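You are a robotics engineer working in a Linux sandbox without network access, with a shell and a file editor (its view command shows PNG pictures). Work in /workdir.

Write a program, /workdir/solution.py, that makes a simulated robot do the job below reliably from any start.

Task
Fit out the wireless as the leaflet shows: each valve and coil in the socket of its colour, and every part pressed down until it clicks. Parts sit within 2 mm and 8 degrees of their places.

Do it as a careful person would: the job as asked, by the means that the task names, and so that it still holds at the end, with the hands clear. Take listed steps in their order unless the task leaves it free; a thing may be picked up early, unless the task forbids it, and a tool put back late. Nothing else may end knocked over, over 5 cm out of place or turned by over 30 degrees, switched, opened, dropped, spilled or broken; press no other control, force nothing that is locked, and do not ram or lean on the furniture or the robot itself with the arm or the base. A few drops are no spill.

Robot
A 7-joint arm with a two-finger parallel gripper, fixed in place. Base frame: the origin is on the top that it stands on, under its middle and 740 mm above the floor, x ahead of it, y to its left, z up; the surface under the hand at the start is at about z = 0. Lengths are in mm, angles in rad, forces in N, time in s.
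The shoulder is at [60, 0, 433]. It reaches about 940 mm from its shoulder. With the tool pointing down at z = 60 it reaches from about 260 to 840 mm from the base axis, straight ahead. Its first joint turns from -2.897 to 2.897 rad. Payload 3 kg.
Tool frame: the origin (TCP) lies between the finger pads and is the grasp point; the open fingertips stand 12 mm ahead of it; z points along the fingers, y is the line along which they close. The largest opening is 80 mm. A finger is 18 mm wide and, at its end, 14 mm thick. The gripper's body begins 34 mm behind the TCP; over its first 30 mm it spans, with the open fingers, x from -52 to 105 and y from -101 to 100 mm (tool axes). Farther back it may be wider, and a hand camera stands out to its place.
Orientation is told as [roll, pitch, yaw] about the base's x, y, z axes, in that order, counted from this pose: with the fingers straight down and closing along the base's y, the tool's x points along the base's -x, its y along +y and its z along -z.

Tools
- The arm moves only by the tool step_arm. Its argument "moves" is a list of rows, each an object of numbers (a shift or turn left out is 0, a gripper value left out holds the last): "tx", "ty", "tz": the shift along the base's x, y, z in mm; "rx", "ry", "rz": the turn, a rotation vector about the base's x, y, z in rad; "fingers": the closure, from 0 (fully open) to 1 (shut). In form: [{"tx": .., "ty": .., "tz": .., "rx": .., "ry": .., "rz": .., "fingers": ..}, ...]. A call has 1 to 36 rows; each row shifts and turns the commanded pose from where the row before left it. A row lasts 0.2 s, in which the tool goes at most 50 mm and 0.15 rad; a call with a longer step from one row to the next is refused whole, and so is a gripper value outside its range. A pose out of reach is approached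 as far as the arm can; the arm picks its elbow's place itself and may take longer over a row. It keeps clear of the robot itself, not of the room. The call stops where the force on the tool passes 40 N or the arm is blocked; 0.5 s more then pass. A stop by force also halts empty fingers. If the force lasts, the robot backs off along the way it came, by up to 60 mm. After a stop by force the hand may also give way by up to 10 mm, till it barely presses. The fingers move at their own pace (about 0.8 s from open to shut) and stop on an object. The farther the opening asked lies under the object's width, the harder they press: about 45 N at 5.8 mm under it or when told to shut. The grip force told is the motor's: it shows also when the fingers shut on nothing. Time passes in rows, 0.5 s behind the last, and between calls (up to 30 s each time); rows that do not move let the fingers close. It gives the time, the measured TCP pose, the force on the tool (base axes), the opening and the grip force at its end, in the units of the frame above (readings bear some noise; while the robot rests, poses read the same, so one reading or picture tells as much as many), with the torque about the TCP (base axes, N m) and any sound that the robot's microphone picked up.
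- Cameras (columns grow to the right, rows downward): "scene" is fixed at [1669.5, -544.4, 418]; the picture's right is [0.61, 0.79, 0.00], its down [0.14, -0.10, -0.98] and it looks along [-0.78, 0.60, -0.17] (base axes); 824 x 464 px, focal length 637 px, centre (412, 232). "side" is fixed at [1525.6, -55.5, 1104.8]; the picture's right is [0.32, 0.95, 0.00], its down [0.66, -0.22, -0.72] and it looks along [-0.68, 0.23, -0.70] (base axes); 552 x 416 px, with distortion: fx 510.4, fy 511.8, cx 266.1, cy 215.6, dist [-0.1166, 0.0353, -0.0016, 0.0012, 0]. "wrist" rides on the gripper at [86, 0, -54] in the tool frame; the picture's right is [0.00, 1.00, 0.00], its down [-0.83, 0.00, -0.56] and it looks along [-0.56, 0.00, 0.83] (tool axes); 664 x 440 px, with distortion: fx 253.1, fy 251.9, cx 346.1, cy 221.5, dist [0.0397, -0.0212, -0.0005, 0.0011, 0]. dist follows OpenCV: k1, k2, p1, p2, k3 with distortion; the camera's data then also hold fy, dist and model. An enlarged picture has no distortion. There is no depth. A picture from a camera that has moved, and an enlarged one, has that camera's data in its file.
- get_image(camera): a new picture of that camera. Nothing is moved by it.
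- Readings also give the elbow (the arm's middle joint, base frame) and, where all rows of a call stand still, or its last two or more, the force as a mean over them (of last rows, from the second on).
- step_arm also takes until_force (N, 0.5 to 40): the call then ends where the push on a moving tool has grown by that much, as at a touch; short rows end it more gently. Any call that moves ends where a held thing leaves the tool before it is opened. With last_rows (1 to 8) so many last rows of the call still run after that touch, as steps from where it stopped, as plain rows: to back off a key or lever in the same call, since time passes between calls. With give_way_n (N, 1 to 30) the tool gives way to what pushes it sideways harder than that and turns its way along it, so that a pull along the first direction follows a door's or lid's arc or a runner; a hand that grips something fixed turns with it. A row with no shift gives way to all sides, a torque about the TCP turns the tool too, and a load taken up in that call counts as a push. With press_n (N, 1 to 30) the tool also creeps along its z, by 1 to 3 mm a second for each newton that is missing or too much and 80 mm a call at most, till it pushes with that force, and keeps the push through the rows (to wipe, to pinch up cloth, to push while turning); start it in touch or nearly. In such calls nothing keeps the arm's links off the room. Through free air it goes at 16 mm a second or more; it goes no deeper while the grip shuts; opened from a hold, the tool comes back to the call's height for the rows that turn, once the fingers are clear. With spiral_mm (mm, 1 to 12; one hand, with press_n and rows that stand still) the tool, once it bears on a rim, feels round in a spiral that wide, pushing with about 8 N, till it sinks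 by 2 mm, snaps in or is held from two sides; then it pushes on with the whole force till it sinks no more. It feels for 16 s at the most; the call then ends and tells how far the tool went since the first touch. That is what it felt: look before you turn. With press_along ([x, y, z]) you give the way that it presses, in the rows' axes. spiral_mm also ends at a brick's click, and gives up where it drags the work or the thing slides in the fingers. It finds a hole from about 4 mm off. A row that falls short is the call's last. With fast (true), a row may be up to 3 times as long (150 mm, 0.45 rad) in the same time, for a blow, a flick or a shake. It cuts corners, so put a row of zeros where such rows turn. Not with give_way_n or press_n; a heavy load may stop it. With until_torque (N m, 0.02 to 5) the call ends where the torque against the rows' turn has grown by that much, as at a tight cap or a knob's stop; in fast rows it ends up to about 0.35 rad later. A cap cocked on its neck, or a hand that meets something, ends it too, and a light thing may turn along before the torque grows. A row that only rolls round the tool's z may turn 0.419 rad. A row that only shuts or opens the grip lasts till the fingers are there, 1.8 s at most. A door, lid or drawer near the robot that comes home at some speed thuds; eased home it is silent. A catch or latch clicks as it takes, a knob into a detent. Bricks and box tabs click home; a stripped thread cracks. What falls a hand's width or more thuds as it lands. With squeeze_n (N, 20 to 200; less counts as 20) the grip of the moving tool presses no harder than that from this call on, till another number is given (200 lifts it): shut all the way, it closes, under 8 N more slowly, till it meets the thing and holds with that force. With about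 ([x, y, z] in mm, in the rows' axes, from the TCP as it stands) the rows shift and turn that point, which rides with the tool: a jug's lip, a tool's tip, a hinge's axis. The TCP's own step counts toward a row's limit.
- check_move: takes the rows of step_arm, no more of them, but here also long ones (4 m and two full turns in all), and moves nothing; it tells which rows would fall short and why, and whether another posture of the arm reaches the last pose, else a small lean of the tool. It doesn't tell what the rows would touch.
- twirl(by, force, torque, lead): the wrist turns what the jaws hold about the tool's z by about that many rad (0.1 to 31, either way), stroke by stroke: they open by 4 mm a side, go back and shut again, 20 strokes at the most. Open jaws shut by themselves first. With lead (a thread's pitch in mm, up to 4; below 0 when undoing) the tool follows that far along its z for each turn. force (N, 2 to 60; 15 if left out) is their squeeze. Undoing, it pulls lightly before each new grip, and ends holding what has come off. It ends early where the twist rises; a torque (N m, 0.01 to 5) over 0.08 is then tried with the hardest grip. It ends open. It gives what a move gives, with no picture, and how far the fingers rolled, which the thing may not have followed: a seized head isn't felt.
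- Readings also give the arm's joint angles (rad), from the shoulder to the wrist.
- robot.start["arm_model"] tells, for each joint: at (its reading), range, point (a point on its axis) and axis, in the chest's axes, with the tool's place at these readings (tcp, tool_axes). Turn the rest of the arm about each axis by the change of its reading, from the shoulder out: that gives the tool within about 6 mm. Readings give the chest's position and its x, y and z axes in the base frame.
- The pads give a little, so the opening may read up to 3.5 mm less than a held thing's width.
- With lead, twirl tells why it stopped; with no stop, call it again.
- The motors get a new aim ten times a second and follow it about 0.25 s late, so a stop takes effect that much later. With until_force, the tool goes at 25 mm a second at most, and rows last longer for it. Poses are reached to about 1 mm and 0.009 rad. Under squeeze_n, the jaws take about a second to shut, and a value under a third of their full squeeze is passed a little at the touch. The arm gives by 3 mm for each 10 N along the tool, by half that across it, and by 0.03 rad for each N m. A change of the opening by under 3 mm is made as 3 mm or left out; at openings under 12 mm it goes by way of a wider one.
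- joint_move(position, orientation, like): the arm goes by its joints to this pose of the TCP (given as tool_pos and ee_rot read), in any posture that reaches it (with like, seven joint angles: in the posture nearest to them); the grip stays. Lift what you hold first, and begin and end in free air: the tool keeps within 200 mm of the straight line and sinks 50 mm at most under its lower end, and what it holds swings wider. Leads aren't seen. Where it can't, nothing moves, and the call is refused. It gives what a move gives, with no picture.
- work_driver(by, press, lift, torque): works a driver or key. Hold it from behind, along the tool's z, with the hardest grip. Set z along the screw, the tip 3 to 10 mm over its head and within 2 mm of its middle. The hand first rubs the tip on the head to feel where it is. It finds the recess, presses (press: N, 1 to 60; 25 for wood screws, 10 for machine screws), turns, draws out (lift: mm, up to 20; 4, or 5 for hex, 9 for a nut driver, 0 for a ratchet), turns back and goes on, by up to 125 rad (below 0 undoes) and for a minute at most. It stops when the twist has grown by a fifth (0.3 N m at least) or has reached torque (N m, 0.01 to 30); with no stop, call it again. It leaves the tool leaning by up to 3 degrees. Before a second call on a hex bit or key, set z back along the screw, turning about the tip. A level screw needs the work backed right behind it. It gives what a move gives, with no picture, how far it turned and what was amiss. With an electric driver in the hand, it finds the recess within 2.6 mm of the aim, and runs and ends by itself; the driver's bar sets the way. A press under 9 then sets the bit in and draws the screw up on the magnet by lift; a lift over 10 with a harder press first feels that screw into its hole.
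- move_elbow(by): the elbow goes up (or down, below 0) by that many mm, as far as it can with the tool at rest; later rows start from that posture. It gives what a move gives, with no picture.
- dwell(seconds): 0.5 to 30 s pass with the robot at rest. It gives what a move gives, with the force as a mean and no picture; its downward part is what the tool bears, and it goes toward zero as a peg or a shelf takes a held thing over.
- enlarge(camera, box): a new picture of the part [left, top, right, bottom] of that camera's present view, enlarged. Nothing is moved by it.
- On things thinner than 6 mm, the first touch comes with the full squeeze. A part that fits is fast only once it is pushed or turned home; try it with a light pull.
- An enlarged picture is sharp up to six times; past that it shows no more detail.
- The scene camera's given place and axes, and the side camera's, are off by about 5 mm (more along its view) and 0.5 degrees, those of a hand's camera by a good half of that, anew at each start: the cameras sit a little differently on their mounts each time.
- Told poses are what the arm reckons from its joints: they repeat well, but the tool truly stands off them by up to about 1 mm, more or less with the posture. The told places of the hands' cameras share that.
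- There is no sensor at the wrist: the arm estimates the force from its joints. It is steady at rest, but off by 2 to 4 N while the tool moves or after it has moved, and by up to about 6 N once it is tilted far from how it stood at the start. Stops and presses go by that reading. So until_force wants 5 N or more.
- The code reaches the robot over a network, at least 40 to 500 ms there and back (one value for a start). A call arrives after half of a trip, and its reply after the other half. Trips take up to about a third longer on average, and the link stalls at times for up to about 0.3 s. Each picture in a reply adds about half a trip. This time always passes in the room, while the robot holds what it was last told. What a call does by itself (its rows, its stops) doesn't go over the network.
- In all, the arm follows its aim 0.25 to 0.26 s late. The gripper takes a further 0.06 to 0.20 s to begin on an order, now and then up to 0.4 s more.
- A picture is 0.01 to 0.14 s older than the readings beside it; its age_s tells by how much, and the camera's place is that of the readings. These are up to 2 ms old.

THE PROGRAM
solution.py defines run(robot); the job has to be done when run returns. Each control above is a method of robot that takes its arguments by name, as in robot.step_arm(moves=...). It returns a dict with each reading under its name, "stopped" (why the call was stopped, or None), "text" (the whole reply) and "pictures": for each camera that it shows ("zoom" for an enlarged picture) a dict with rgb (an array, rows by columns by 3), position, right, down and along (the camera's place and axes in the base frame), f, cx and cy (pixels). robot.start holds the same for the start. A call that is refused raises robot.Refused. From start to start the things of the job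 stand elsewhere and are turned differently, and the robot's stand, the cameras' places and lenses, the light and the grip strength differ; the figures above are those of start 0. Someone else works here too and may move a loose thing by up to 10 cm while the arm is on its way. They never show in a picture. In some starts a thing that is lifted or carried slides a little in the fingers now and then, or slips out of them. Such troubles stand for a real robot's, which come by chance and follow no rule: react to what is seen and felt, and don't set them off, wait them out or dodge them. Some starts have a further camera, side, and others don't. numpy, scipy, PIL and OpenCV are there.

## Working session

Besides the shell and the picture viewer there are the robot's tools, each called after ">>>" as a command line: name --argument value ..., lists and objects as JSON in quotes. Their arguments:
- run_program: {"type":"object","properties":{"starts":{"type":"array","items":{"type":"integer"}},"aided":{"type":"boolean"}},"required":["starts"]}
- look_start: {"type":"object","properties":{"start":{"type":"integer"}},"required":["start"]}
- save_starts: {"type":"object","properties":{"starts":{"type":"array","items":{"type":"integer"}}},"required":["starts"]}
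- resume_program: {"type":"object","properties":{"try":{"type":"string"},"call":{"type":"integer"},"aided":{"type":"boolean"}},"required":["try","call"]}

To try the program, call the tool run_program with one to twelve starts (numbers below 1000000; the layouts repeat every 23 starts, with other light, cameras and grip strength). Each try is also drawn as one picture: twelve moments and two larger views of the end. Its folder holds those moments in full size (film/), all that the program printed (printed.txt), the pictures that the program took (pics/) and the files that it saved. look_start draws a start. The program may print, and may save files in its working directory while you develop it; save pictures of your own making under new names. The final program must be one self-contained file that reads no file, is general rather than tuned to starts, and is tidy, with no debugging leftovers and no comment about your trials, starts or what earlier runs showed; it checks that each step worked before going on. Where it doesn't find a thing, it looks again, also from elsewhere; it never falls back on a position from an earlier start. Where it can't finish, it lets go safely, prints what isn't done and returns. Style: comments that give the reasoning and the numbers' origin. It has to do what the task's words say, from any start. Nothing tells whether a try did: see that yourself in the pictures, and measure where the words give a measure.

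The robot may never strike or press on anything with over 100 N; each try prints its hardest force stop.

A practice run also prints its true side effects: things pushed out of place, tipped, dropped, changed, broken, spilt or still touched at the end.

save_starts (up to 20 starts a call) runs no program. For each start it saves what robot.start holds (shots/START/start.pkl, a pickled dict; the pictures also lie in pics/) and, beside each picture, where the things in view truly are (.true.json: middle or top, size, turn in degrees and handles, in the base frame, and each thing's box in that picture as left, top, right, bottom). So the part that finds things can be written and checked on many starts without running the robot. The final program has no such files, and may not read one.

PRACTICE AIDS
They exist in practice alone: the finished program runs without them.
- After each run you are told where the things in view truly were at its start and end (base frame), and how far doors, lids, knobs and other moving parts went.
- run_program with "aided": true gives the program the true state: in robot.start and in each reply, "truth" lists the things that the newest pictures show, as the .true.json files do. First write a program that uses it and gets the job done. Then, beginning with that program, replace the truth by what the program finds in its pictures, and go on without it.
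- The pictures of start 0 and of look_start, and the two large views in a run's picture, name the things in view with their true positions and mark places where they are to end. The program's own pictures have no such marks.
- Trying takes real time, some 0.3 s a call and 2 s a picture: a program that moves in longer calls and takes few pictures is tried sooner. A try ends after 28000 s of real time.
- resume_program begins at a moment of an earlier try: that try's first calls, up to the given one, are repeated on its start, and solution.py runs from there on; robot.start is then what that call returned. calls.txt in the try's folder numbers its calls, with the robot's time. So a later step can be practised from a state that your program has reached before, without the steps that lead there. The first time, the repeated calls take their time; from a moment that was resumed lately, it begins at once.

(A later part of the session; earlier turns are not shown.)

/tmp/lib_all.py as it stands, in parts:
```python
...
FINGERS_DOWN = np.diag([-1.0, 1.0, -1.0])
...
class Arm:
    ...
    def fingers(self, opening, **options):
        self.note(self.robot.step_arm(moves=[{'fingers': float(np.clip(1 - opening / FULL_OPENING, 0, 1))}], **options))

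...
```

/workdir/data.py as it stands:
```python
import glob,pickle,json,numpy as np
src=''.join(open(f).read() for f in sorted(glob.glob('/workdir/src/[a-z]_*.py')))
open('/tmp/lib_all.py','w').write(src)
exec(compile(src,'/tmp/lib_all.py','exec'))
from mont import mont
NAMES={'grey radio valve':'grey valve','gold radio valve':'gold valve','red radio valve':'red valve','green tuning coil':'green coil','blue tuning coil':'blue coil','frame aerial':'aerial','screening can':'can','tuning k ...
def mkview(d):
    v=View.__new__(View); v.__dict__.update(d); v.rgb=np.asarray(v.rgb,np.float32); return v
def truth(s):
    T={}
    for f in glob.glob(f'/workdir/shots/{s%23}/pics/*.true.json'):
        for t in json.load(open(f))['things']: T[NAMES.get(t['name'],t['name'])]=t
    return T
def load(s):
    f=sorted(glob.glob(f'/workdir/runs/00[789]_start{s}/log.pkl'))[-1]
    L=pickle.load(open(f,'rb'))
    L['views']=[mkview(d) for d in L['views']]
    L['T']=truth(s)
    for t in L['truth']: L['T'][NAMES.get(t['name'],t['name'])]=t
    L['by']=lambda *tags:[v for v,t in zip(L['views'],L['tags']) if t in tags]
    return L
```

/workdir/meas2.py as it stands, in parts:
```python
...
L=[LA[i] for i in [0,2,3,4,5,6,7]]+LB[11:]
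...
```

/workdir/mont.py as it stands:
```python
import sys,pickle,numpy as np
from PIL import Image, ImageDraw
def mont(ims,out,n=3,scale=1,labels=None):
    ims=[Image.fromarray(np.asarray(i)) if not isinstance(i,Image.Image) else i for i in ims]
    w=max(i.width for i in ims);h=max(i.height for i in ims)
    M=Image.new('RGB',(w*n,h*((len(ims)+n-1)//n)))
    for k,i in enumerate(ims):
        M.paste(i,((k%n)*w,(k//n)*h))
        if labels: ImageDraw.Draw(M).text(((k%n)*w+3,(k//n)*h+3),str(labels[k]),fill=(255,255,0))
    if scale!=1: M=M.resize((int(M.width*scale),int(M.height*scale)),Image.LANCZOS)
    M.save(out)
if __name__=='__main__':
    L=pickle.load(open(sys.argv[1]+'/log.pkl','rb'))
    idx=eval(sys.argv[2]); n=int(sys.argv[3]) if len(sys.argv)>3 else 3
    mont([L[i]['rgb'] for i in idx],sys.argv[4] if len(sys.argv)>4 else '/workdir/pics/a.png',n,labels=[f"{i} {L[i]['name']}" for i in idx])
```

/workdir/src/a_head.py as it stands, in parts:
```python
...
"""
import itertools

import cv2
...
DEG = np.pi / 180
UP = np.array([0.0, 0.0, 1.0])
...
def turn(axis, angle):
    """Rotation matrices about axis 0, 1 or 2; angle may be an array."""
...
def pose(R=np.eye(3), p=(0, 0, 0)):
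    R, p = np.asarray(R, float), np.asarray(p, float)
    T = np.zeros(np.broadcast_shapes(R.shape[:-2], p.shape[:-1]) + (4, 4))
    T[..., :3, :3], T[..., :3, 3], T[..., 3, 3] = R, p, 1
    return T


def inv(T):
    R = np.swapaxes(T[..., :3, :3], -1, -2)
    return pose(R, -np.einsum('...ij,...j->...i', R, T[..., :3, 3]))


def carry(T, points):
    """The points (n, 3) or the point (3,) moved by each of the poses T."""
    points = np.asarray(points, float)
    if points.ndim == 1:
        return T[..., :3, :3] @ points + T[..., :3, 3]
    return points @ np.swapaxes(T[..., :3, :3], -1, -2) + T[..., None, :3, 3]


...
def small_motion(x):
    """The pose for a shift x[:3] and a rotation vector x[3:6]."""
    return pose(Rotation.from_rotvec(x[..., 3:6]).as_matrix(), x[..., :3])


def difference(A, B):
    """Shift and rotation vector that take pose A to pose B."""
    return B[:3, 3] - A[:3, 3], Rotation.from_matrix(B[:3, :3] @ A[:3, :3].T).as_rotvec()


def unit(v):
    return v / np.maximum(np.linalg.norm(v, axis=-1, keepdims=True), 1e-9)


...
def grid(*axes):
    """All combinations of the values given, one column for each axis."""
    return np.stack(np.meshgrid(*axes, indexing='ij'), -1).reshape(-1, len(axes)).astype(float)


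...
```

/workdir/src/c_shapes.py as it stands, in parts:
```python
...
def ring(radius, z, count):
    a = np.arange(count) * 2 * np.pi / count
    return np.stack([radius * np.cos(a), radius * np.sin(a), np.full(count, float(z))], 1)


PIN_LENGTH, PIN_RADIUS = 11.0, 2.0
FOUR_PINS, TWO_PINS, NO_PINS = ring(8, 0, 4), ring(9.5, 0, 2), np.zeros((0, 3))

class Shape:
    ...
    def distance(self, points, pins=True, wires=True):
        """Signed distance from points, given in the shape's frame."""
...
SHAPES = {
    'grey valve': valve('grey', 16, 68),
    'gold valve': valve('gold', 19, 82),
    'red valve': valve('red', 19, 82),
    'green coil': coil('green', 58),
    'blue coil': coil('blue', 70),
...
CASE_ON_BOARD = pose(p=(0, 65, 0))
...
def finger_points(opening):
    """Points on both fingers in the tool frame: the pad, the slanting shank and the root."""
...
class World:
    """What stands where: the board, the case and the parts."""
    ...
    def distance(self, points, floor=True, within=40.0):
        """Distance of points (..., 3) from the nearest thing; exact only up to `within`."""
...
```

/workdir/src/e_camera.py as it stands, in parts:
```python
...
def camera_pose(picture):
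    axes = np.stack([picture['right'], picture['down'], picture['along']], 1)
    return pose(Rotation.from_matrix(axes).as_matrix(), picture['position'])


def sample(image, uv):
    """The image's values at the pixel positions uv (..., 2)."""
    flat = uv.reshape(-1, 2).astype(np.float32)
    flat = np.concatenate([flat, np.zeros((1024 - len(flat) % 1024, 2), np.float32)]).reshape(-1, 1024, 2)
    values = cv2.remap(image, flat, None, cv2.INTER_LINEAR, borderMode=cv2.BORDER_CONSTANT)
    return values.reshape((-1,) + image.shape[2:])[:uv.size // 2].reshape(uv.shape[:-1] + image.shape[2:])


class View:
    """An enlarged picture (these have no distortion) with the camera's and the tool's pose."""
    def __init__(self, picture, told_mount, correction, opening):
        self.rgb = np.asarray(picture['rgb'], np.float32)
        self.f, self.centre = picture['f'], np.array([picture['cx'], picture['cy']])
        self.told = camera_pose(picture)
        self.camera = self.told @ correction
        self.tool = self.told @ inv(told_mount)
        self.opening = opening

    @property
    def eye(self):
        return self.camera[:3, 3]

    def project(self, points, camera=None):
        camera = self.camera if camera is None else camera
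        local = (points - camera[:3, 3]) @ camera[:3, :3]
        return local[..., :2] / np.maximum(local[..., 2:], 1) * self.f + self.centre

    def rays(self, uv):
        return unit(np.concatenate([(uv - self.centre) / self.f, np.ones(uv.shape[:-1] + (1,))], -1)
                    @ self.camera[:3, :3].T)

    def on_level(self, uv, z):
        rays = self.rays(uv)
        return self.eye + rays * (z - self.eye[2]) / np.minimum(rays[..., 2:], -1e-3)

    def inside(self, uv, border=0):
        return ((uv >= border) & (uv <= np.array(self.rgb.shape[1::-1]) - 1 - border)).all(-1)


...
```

View /workdir/pics/a.png

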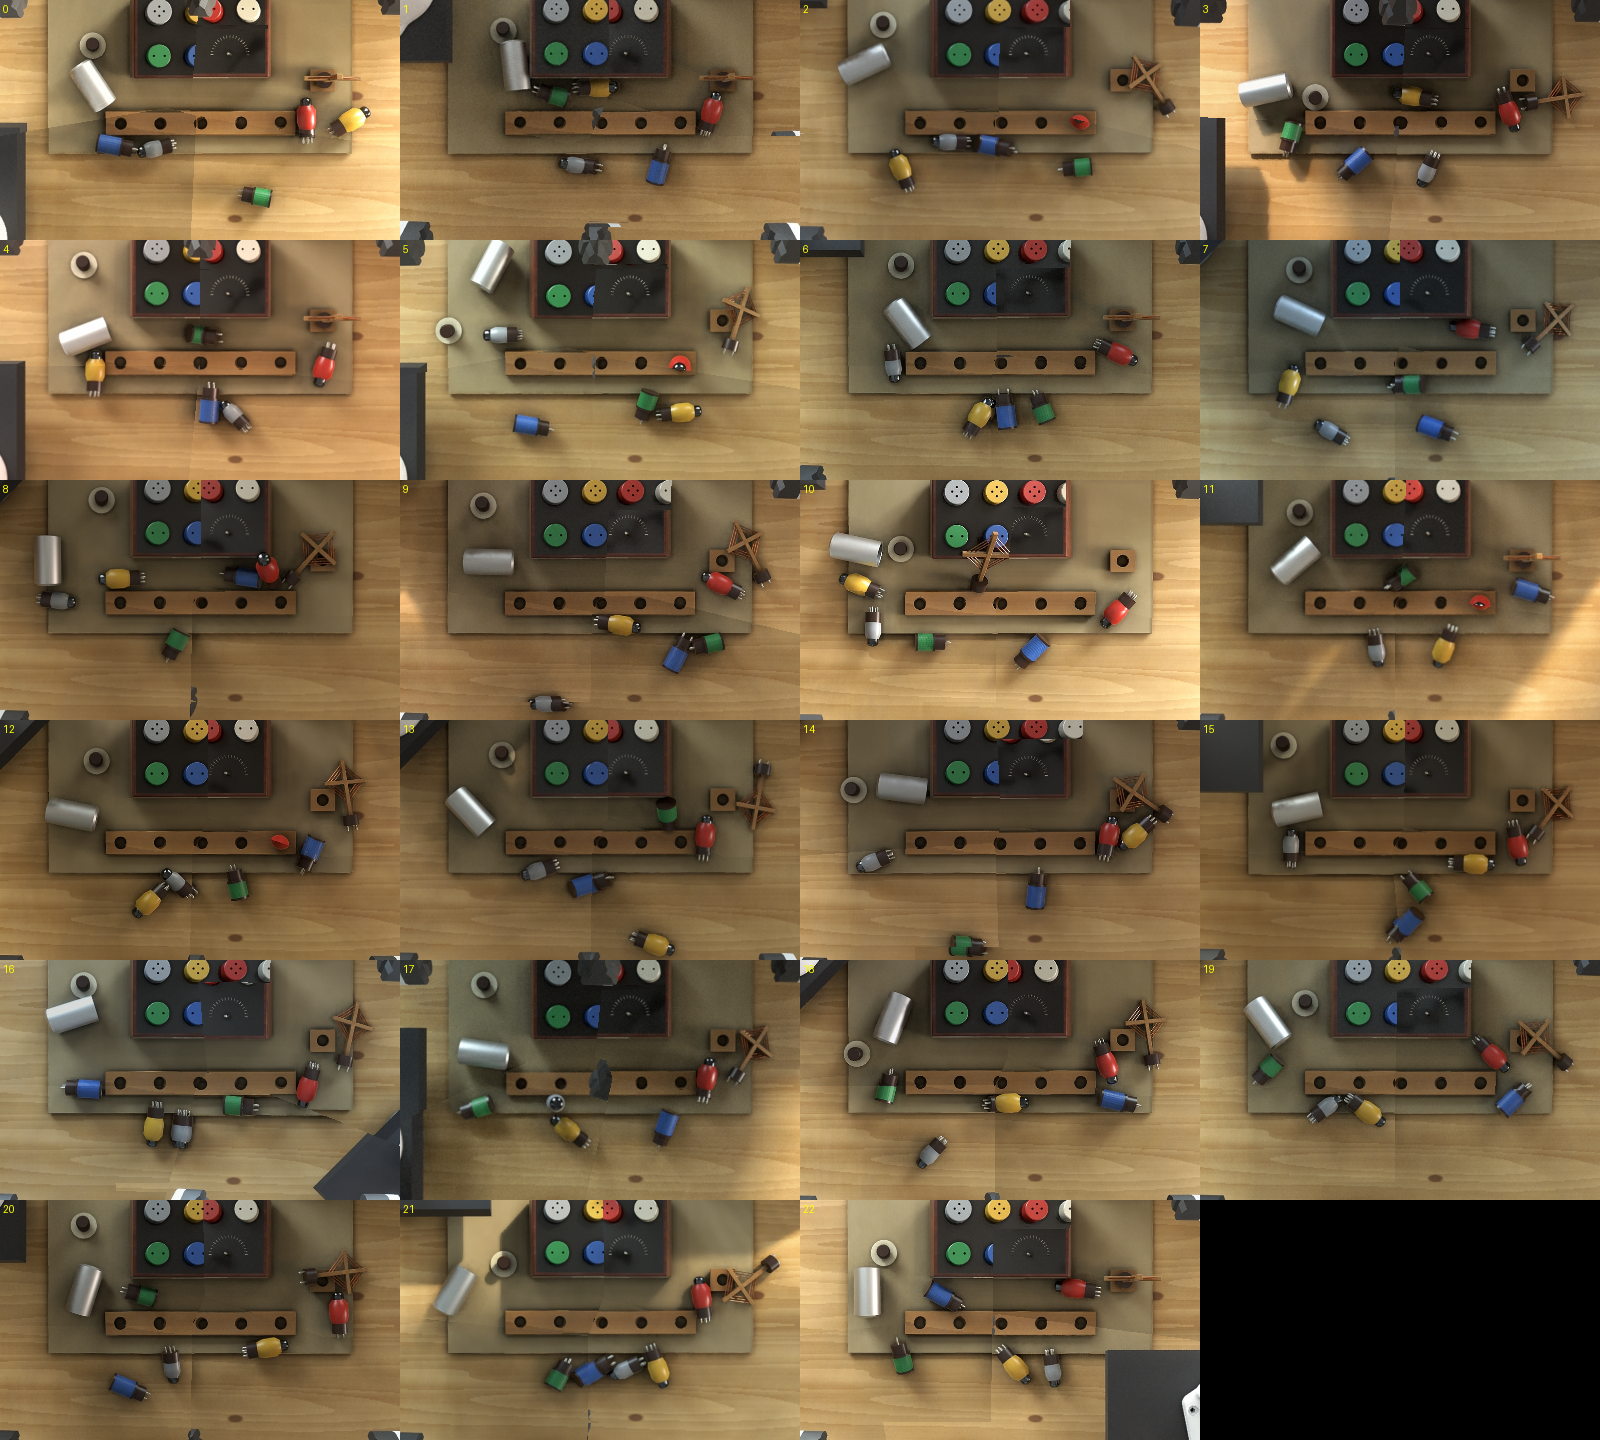

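```bash
cd /workdir && cat explib.py | head -60 && python -c "
import pickle
for r in ('004_start0','005_start0','006_start2'):
    try: L=pickle.load(open(f'runs/{r}/log.pkl','rb'))
    except Exception as e: print(r,e); continue
    print(r,[(i,l['name'],round(l.get('f',0))) for i,l in enumerate(L)], list(L[0]))
import numpy as np; print(np.load('cal0.npy'))
"; cat meas2.py | head -40
```

```text
import numpy as np, pickle, time
from scipy.spatial.transform import Rotation as Rot
R0=np.diag([-1.,1,-1])
def rot_of(r): return Rot.from_euler('xyz',r['ee_rot']).as_matrix()@R0
def rpy(R): return Rot.from_matrix(R@R0).as_euler('xyz').tolist()
def Rz(a): return Rot.from_euler('z',a).as_matrix()
def Ry(a): return Rot.from_euler('y',a).as_matrix()
def Rx(a): return Rot.from_euler('x',a).as_matrix()
D=np.pi/180
class B:
    def __init__(s,robot):
        s.r=robot; s.last=robot.start; s.log=[]
    @property
    def p(s): return np.array(s.last['tool_pos'])
    @property
    def R(s): return rot_of(s.last)
    def go(s,p,R=None,step=40,f=None,**k):
        R=s.R if R is None else R
        d=np.array(p)-s.p; w=Rot.from_matrix(R@s.R.T).as_rotvec()
        n=int(max(1,np.ceil(np.linalg.norm(d)/step),np.ceil(np.linalg.norm(w)/.13)))
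        row=dict(zip(('tx','ty','tz','rx','ry','rz'),map(float,list(d/n)+list(w/n))))
        if f is not None: row['fingers']=f
        while n>0:
            s.last=s.r.step_arm(moves=[row]*min(n,36),**k); n-=36
        print('go',np.round(p,1),'->',s.last['tool_pos'],s.last['ee_rot'],s.last['stopped'],np.round(s.last['joint angles'],2),s.last['wrist_force'])
        return s.last
    def grip(s,f,**k):
        s.last=s.r.step_arm(moves=[{'fingers':f}],**k); print('grip',s.last['gripper_width'],s.last['grip_force']); return s.last
    def pic(s,cam='wrist',box=None,name=''):
        r=s.r.get_image(camera=cam) if box is None else s.r.enlarge(camera=cam,box=[float(x) for x in box])
        p=dict(r['pictures'][cam if box is None else 'zoom']); p['state']={k:v for k,v in s.last.items() if k!='pictures'}; p['name']=name; p['truth']=r.get('truth')
        s.log.append(p); return p
    def look(s,target,dist,yaw,pitch=0,zoom=3,name=''):
        # camera axis through target
        R=Rz(yaw)@Ry(pitch)@R0
        al=R@np.array([-.5616,0,.8274]); c=np.array(target)-al*dist
        s.go(c-R@np.array([86,0,-54.]),R)
        w,h=332/zoom,220/zoom
        return s.pic('wrist',[346-w,221-h,346+w,221+h],name)
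    def save(s): pickle.dump(s.log,open('log.pkl','wb'))
004_start0 [(0, 'case', 508), (1, '', 253), (2, 'sock', 1011), (3, 'sock', 1011), (4, 'sock', 1011), (5, 'sock', 1011), (6, 'sock', 1011), (7, 'sock', 1011), (8, 'sock', 1011), (9, 'rack', 458), (10, 'knob', 1262), (11, 'knob', 1262), (12, 'can', 760), (13, 'blue', 760), (14, 'grey', 760), (15, 'green', 760), (16, 'red', 1011), (17, 'aerial', 760)] ['position', 'right', 'down', 'along', 'f', 'cx', 'cy', 'age_s', 'rgb', 'state', 'name', 'truth']
005_start0 [(0, 'hand0', 1675), (1, 'fing', 4636), (2, 'hand90', 1675), (3, 'fing', 4636), (4, 'hand-90', 1675), (5, 'hand-45', 1675), (6, 'front', 1968), (7, 'front', 5117), (8, 'shut', 750), (9, 'fing', 4636), (10, 'half', 750), (11, 'case', 458), (12, 'case', 458), (13, 'case', 458), (14, 'case', 458), (15, 'case', 458), (16, 'case', 458), (17, 'case', 458), (18, 'case', 458), (19, 'case', 458)] ['position', 'right', 'down', 'along', 'f', 'cx', 'cy', 'age_s', 'rgb', 'state', 'name', 'truth']
006_start2 [(0, 'held', 561), (1, 'touch4', 927), (2, 'touch3', 927), (3, 'touch2', 927), (4, 'touch1', 927), (5, 'touch0', 927), (6, 'touch0', 927), (7, 'touch0', 927), (8, 'touch0', 927), (9, 'pushed', 927), (10, '', 253)] ['position', 'right', 'down', 'along', 'f', 'cx', 'cy', 'age_s', 'rgb', 'state', 'name', 'truth']
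[-2.70636113e-01 -8.35656254e-01  2.23023424e+00 -2.50691954e-03
  1.45936328e-04 -9.24325486e-04]
import pickle,numpy as np,cv2
from scipy.optimize import least_squares
from scipy.spatial.transform import Rotation as Rot
from explib import *
LA=pickle.load(open('runs/004_start0/log.pkl','rb')); LB=pickle.load(open('runs/005_start0/log.pkl','rb'))
L=[LA[i] for i in [0,2,3,4,5,6,7]]+LB[11:]
def proj(p,X,x=np.zeros(6)):
    C=np.array([p['right'],p['down'],p['along']])
    q=(np.atleast_2d(X)-p['position'])@C.T
    q=Rot.from_rotvec(x[3:6]).apply(q-x[:3])
    return q[:,:2]/q[:,2:]*p['f']+[p['cx'],p['cy']]
def back(p,uv,z):
    C=np.array([p['right'],p['down'],p['along']])
    d=np.array([(uv[0]-p['cx'])/p['f'],(uv[1]-p['cy'])/p['f'],1])@C
    return p['position']+d*(z-p['position'][2])/d[2]
N=[4,4,4,2,2,2]; S0=np.array([(382,414),(452,414),(518,414),(585,414),(382,336),(452,336)],float)
offs={4:[(1,0),(0,1),(-1,0),(0,-1)],2:[(1,0),(-1,0)]}
obs=[]
if __name__=='__main__':
  for i,p in enumerate(L):
    g=p['rgb'].max(2)
    n,lab,st,c=cv2.connectedComponentsWithStats((g<100).astype(np.uint8))
    for k in range(1,n):
        X=back(p,c[k],78)
        r=np.sqrt(st[k,4]/np.pi)*np.linalg.norm(p['position']-X)/p['f']
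        if 1.4<r<2.8 and abs(st[k,2]-st[k,3])<4:
            j=np.argmin(np.linalg.norm(S0-X[:2],axis=1)); o=offs[N[j]]
            if np.linalg.norm(S0[j]-X[:2])>14: continue
            o=o[np.argmax([np.dot(a,X[:2]-S0[j]) for a in o])]
            obs.append((i,j,o,c[k]))
  def res(x):
    S=x[6:18].reshape(6,2); out=[]
    for i,j,o,uv in obs:
        r=x[19] if N[j]==4 else x[20]
        out+=list((proj(L[i],np.r_[S[j]+r*np.array(o),x[18]]+x[21+3*i:24+3*i],x[:6])[0]-uv))
    out+=list(x[:3]/3*.3)+list(x[3:6]/.005*.3)+list(x[21:]/.4*.3)
    return np.array(out)
  x0=np.r_[np.zeros(6),S0.ravel(),78,8,9.5,np.zeros(3*len(L))]
  s=least_squares(res,x0,loss='soft_l1',f_scale=.5)
  np.set_printoptions(suppress=True,linewidth=150)
```

```bash
cd /workdir && python -c "
import pickle
from mont import mont
L=pickle.load(open('runs/004_start0/log.pkl','rb'));M=pickle.load(open('runs/006_start2/log.pkl','rb'))
mont([L[i]['rgb'] for i in (10,11,12,13,14,16,17)]+[M[0]['rgb'],M[1]['rgb']],'pics/a.png',3,0.8)"
```

```text
(no output)
```

View /workdir/pics/a.png

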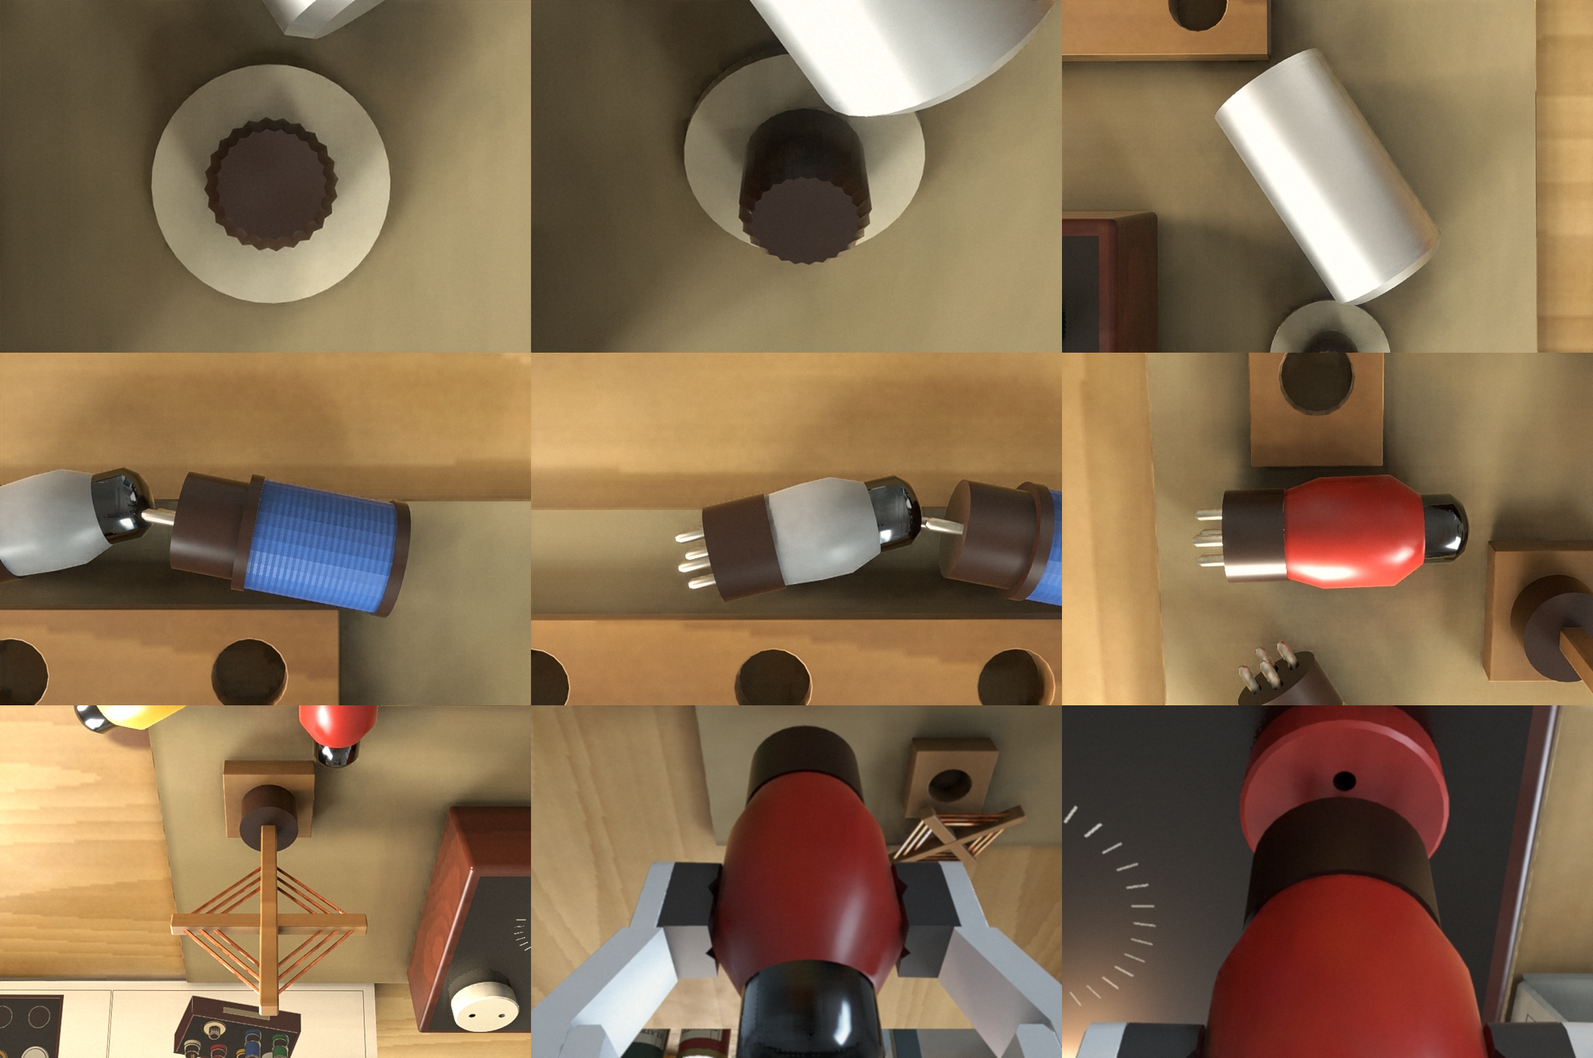

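```bash
cd /workdir && cat > src/f_fit.py <<'EOF'


# --------------------------------------------------------------------------
# Fitting a shape's edges to pictures
# --------------------------------------------------------------------------

def outline(shape, eye, step):
    """Points on the edges that show from the eye, their tangents, and which lie on pins; all in the shape's frame."""
    points, tangents, on_pin = [], [], []

    def line(a, b, pin=False, step=step):
        count = int(np.linalg.norm(b - a) / step + 0.5)
        points.append(a + (np.arange(count)[:, None] + 0.5) / max(count, 1) * (b - a))
        tangents.append(np.tile(unit(b - a), (count, 1)))
        on_pin.append(np.full(count, pin))

    def turned(profile, foot, pin=False):
        z, r = np.array([p[:2] for p in profile], float).T
        normal = unit(np.stack([np.diff(z), -np.diff(r)], 1))
        e = eye - foot
        # A stretch faces the eye where the cosine of the azimuth from the eye's is over limit / slope.
        limit, slope = normal[:, 0] * r[:-1] + normal[:, 1] * (z[:-1] - e[2]), normal[:, 0] * np.hypot(e[0], e[1])
        for k in np.flatnonzero(np.abs(limit) < np.abs(slope)):
            for a in np.arctan2(e[1], e[0]) + np.array([1, -1]) * np.arccos(limit[k] / slope[k]):
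                ends = [foot + [r[j] * np.cos(a), r[j] * np.sin(a), z[j]] for j in (k, k + 1)]
                line(*ends, pin, step / (1 + pin))
        for k in range(1, len(z) - 1):
            rim = ring(r[k], z[k], int(2 * np.pi * r[k] / step) + 4)
            front = (unit(rim[:, :2]) @ unit(e[:2]))[:, None] * slope[k - 1:k + 1] > limit[k - 1:k + 1]
            marked = profile[k - 1][2] != profile[k][2] or (normal[k - 1] @ normal[k] < 0.5 and not pin)
            shown = rim[front.any(1) if marked else front[:, 0] != front[:, 1]]
            points.append(shown + foot)
            tangents.append(unit(np.cross(UP, shown)))
            on_pin.append(np.full(len(shown), pin))

    turned(shape.profile, np.zeros(3))
    for foot in shape.pins:
        turned(PIN_PROFILE, foot, True)
    for box in np.array(shape.bars, float):
        front = np.stack([eye < box[0], eye > box[1]])
        for k, i, j in itertools.product(range(3), (0, 1), (0, 1)):
            if front[i, k - 1] or front[j, k - 2]:
                ends = box.copy()
                ends[:, k - 1], ends[:, k - 2] = box[i, k - 1], box[j, k - 2]
                line(*ends)
    points, tangents, on_pin = map(np.concatenate, (points, tangents, on_pin))
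    sight = points[:, None] + unit(eye - points)[:, None] * np.r_[0.8, 1.5:30:1.5, 30:110:4][:, None]
    free = shape.distance(sight, wires=False).min(1) > -0.3
    return points[free], tangents[free], on_pin[free]


def edges_near(view, points, tangents, window):
    """The picture's edges up to window mm across a model's edge.

    Returns their offsets (mm) and strengths (0 to 1), one row for each point, and the direction in
    space along which the offsets count.
    """
    uv = view.project(points)
    along = unit(view.project(points + 0.3 * tangents) - uv)
    across = along[:, ::-1] * [1, -1]
    local = carry(inv(view.camera), points)
    scale = view.f / local[:, 2]
    blur = max(0.8, window * np.median(scale) / 10)
    reach = int(window * np.median(scale) + 3 * blur) + 1
    offsets = np.arange(-reach, reach + 1.0)
    lines = uv[:, None] + offsets[:, None] * across[:, None]
    strip = sum(sample(view.rgb, lines + k * max(1, 0.3 * np.median(scale)) * along[:, None]) for k in range(-2, 3)) / 5
    # Contrast is taken against the local brightness, so that edges in shadow count as well.
    slope = np.linalg.norm(ndimage.gaussian_filter1d(strip, blur, axis=1, order=1), axis=2) * blur
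    light = ndimage.gaussian_filter1d(strip.max(2), 3 * blur, axis=1) + 20
    before, here, after = slope[:, :-2], slope[:, 1:-1], slope[:, 2:]
    peak = (here > before) & (here >= after) & view.inside(lines[:, 1:-1], 3 * blur)
    place = offsets[1:-1] + 0.5 * (before - after) / np.minimum(before - 2 * here + after, -1e-6) * peak
    contrast = (here / light[:, 1:-1]) ** 2
    direction = np.c_[across, -(across * local[:, :2]).sum(1) / local[:, 2]] @ view.camera[:3, :3].T
    return place / scale[:, None], peak * contrast / (contrast + 0.08 ** 2), direction


def visible_outline(shape, T, view, world, step):
    """The outline without what the fingers, the picture's border or other things cut off."""
    points, tangents, on_pin = outline(shape, carry(inv(T), view.eye), step)
    placed = carry(T, points)
    shown = view.clear(placed)
    sight = placed[shown, None] + unit(view.eye - placed[shown])[:, None] * np.r_[2:30:3, 30:200:7][:, None]
    shown[shown] = world.distance(sight, floor=False, within=1.0).min(1) > -0.7
    return placed[shown], tangents[shown] @ T[:3, :3].T, on_pin[shown]


def fit_edges(shape, T, views, world, windows=(4, 2, 1), spread=(5, 5, 5, 0.2, 0.2, 0.2), pivot=None, pins=True):
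    """The pose near T at which the shape's edges lie on the pictures' edges, and the share of them that do.

    spread is how far each shift and turn, in the shape's own axes about the pivot, is expected to be off.
    Each model point is drawn to all the edges near it, with a pull that narrows from round to round.
    """
    pivot = pose(p=shape.middle if pivot is None else pivot)
    first, share = T @ pivot, 0.0
    for window in windows:
        frame, rows = T @ pivot, []
        for view in views:
            points, tangents, on_pin = visible_outline(shape, T, view, world, 1.5)
            keep = pins | ~on_pin
            if keep.sum() > 5:
                place, strength, direction = edges_near(view, points[keep], tangents[keep], window)
                direction = direction @ frame[:3, :3]
                rows.append((place, strength, np.c_[direction, np.cross(carry(inv(frame), points[keep]), direction)]))
        if not rows:
            break
        so_far = np.concatenate(difference(np.eye(4), inv(first) @ frame))
        x = np.zeros(6)
        for width in np.geomspace(window / 2, window / 6, 12):
            # Neighbouring points err together, so that only about every fourth one counts.
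            A, b, support = np.diag(np.power(spread, -2.0)), -so_far / np.square(spread), []
            for place, strength, J in rows:
                pull = strength * np.exp(-0.5 * ((place - (J @ x)[:, None]) / width) ** 2)
                total = pull.sum(1) + 0.25
                A = A + (J.T * (pull.sum(1) / total)) @ J / (4 * width ** 2)
                b = b + J.T @ ((pull * place).sum(1) / total) / (4 * width ** 2)
                support.append(pull.max(1))
            x = np.linalg.solve(A, b)
        T, share = frame @ small_motion(x) @ inv(pivot), np.concatenate(support).mean()
    return T, share


def find_spin(shape, T, views, world):
    """The pose turned about its axis so that the pins fit, and by how much that fit stands out from the rest."""
    spins = np.arange(0, 360 / len(shape.pins), 3.0) * DEG
    scores = np.zeros(len(spins))
    for (k, spin), view in itertools.product(enumerate(spins), views):
        points, tangents, on_pin = visible_outline(shape.foot, T @ pose(turn(2, spin)), view, world, 1.5)
        if on_pin.any():
            place, strength, _ = edges_near(view, points[on_pin], tangents[on_pin], 1.5)
            scores[k] += ((strength * np.exp(-0.5 * (place / 0.4) ** 2)).max(1) - 0.35).sum()
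    best = scores.argmax()
    apart = np.abs((np.arange(len(spins)) - best + len(spins) / 2) % len(spins) - len(spins) / 2) > 4
    return T @ pose(turn(2, spins[best])), scores[best] - max(scores[apart].max(), 0)
EOF
python - <<'EOF'
import re
p='/workdir/src/c_shapes.py'; s=open(p).read()
s=s.replace("""FOUR_PINS, TWO_PINS""","""PIN_PROFILE = [(-11, 0, 'pin'), (-11, 1, 'pin'), (-9, 2, 'pin'), (0, 2, 'pin')]
FOUR_PINS, TWO_PINS""",1)
open(p,'w').write(s)
p='/workdir/src/e_camera.py'; s=open(p).read()
s=s.replace("""        self.opening = opening

    @property
    def eye(self):
        return self.camera[:3, 3]
""","""        self.opening = opening

    @property
    def eye(self):
        return self.camera[:3, 3]

    @functools.cached_property
    def open_view(self):
        \"\"\"1 in the pixels that the fingers leave free, with 2 mm to spare.\"\"\"
        mask = np.ones(self.rgb.shape[:2], np.float32)
        for finger in np.split(finger_points(self.opening), 2):
            for low, high in ((-6, 12), (-22, -6), (-34, -22)):
                piece = finger[(finger[:, 2] >= low) & (finger[:, 2] <= high)]
                piece = (piece[:, None] + grid(*[(-2, 2)] * 3)).reshape(-1, 3)
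                cv2.fillConvexPoly(mask, cv2.convexHull(self.project(carry(self.tool, piece)).astype(np.int32)), 0)
        return mask

    def clear(self, points):
        \"\"\"Which points lie in the picture and not behind the fingers.\"\"\"
        return (sample(self.open_view, self.project(points)) > 0.99) & ((points - self.eye) @ self.camera[:3, 2] > 20)
""",1)
open(p,'w').write(s)
p='/workdir/src/a_head.py'; s=open(p).read()
s=s.replace("import itertools\n","import functools\nimport itertools\n",1)
open(p,'w').write(s)
EOF
cat >> data.py <<'EOF'
def oldview(p,corr=np.eye(4)):
    st=p['state']; tool=pose(Rotation.from_euler('xyz',st['ee_rot']).as_matrix()@FINGERS_DOWN,st['tool_pos'])
    return View(p,inv(tool)@camera_pose(p),corr,st['gripper_width'])
def draw(view,items,world=None,scale=1,box=None):
    im=cv2.resize(view.rgb.clip(0,255).astype(np.uint8),None,fx=scale,fy=scale,interpolation=cv2.INTER_CUBIC)
    far=pose(p=(5000,0,0))
    for shape,T in items:
        shape=SHAPES[shape] if isinstance(shape,str) else shape
        P,_,pin=visible_outline(shape,T,view,world or World(far,far),1.5)
        for (u,v),k in zip((view.project(P)+.5)*scale-.5,pin):
            cv2.circle(im,(int(u*16),int(v*16)),12,(0,255,255) if k else (255,0,255),-1,cv2.LINE_AA,4)
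    return im
def crop(view,im,p,r,scale=1,size=200):
    uv=(view.project(p)+.5)*scale; rr=r*view.f/np.linalg.norm(p-view.eye)*scale
    M=np.array([[size/2/rr,0,size/2-uv[0]*size/2/rr],[0,size/2/rr,size/2-uv[1]*size/2/rr]])
    return cv2.warpAffine(im,M,(size,size),flags=cv2.INTER_AREA if rr>size/2 else cv2.INTER_LINEAR)
EOF
cat > t2.py <<'EOF'
from data import *
import time
np.set_printoptions(suppress=True,precision=2,linewidth=160)
L=pickle.load(open('runs/004_start0/log.pkl','rb')); D=load(0)
print(difference(np.eye(4),D['correction']))
case=D['case']; world=World(case@inv(CASE_ON_BOARD),case)
ims=[]
for idx,name in (((10,11),'knob'),((12,),'can'),((13,14),'blue coil'),((14,13),'grey valve'),((15,),'green coil'),((16,),'red valve'),((17,),'aerial')):
    vs=[oldview(L[i],D['correction']) for i in idx]; t=D['T'][name]; sh=SHAPES[name]
    best=None; t0=time.time()
    for az in np.arange(0,360,15) if t['tilt']>5 else [0]:
        R=turn(2,az*DEG)@turn(1,t['tilt']*DEG)
        T=pose(R,t['centre'])@pose(p=-sh.middle)
        T,sc=fit_edges(sh,T,vs+D['by']('survey'),world,(4,2),spread=(2,2,2,.1,.1,.1),pins=False)
        if best is None or sc>best[0]: best=(sc,T)
    T=best[1]
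    if len(sh.pins) and name!='aerial':
        sh.foot=sh
        T,m=find_spin(sh,T,vs,world); print('spin',m)
    T,sc=fit_edges(sh,T,vs+D['by']('survey'),world,(2,1,1))
    print(name,sc,carry(T,sh.middle),t['centre'],t['size'],'tilt',np.arccos(T[2,2])/DEG,t['tilt'],'az',np.arctan2(T[1,2],T[0,2])/DEG,t['yaw'],time.time()-t0)
    ims+= [draw(v,[(name,T)],world) for v in vs[:1+(name=='knob')]]
mont(ims,'pics/a.png',3)
EOF
python t2.py
```

```text
(array([-0.21, -0.7 ,  2.45]), array([ 0., -0.,  0.]))
knob 0.3957634003875977 [263.74 361.89  24.43] [264.0, 362.0, 24.0] [54.0, 54.0, 27.0] tilt 0.9828589361275228 0 az -67.42711953593887 -116.0 0.10261821746826172
can 0.38889101698312506 [263.59 280.78  34.75] [263.0, 282.0, 36.0] [51.0, 51.0, 93.0] tilt 88.58403989824131 90 az -56.56137274036541 33.0 0.8599326610565186
spin 19.153109446603043
blue coil 0.3205081036092777 [312.52 158.74  29.09] [313.0, 158.0, 29.0] [38.0, 38.0, 81.0] tilt 89.61807640021064 90 az 169.28707398388326 79.0 2.4340059757232666
spin 0.18634335010965408
grey valve 0.306157674443806 [390.84 155.15  25.37] [391.0, 155.0, 26.0] [32.0, 32.0, 79.0] tilt 90.75610309135521 90 az -166.24022690737033 103.0 2.029452323913574
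spin -0.2712943017591239
green coil 0.3646222137000848 [586.93  58.29  19.  ] [587.0, 58.0, 19.0] [38.0, 38.0, 69.0] tilt 90.08242060662356 90 az -10.661351784943712 79.0 1.7609975337982178
spin 19.457797295874453
red valve 0.27232470180133933 [691.87 210.86  28.2 ] [692.0, 210.0, 29.0] [38.0, 38.0, 93.0] tilt 89.80272738302222 90 az 92.23158925229734 -178.0 1.569897174835205
aerial 0.27729038256859917 [725.06 290.98  85.13] [725.0, 290.0, 86.0] [90.0, 32.0, 146.0] tilt 0.38494525768420035 0 az -21.573426748303103 0.0 0.20377349853515625
```

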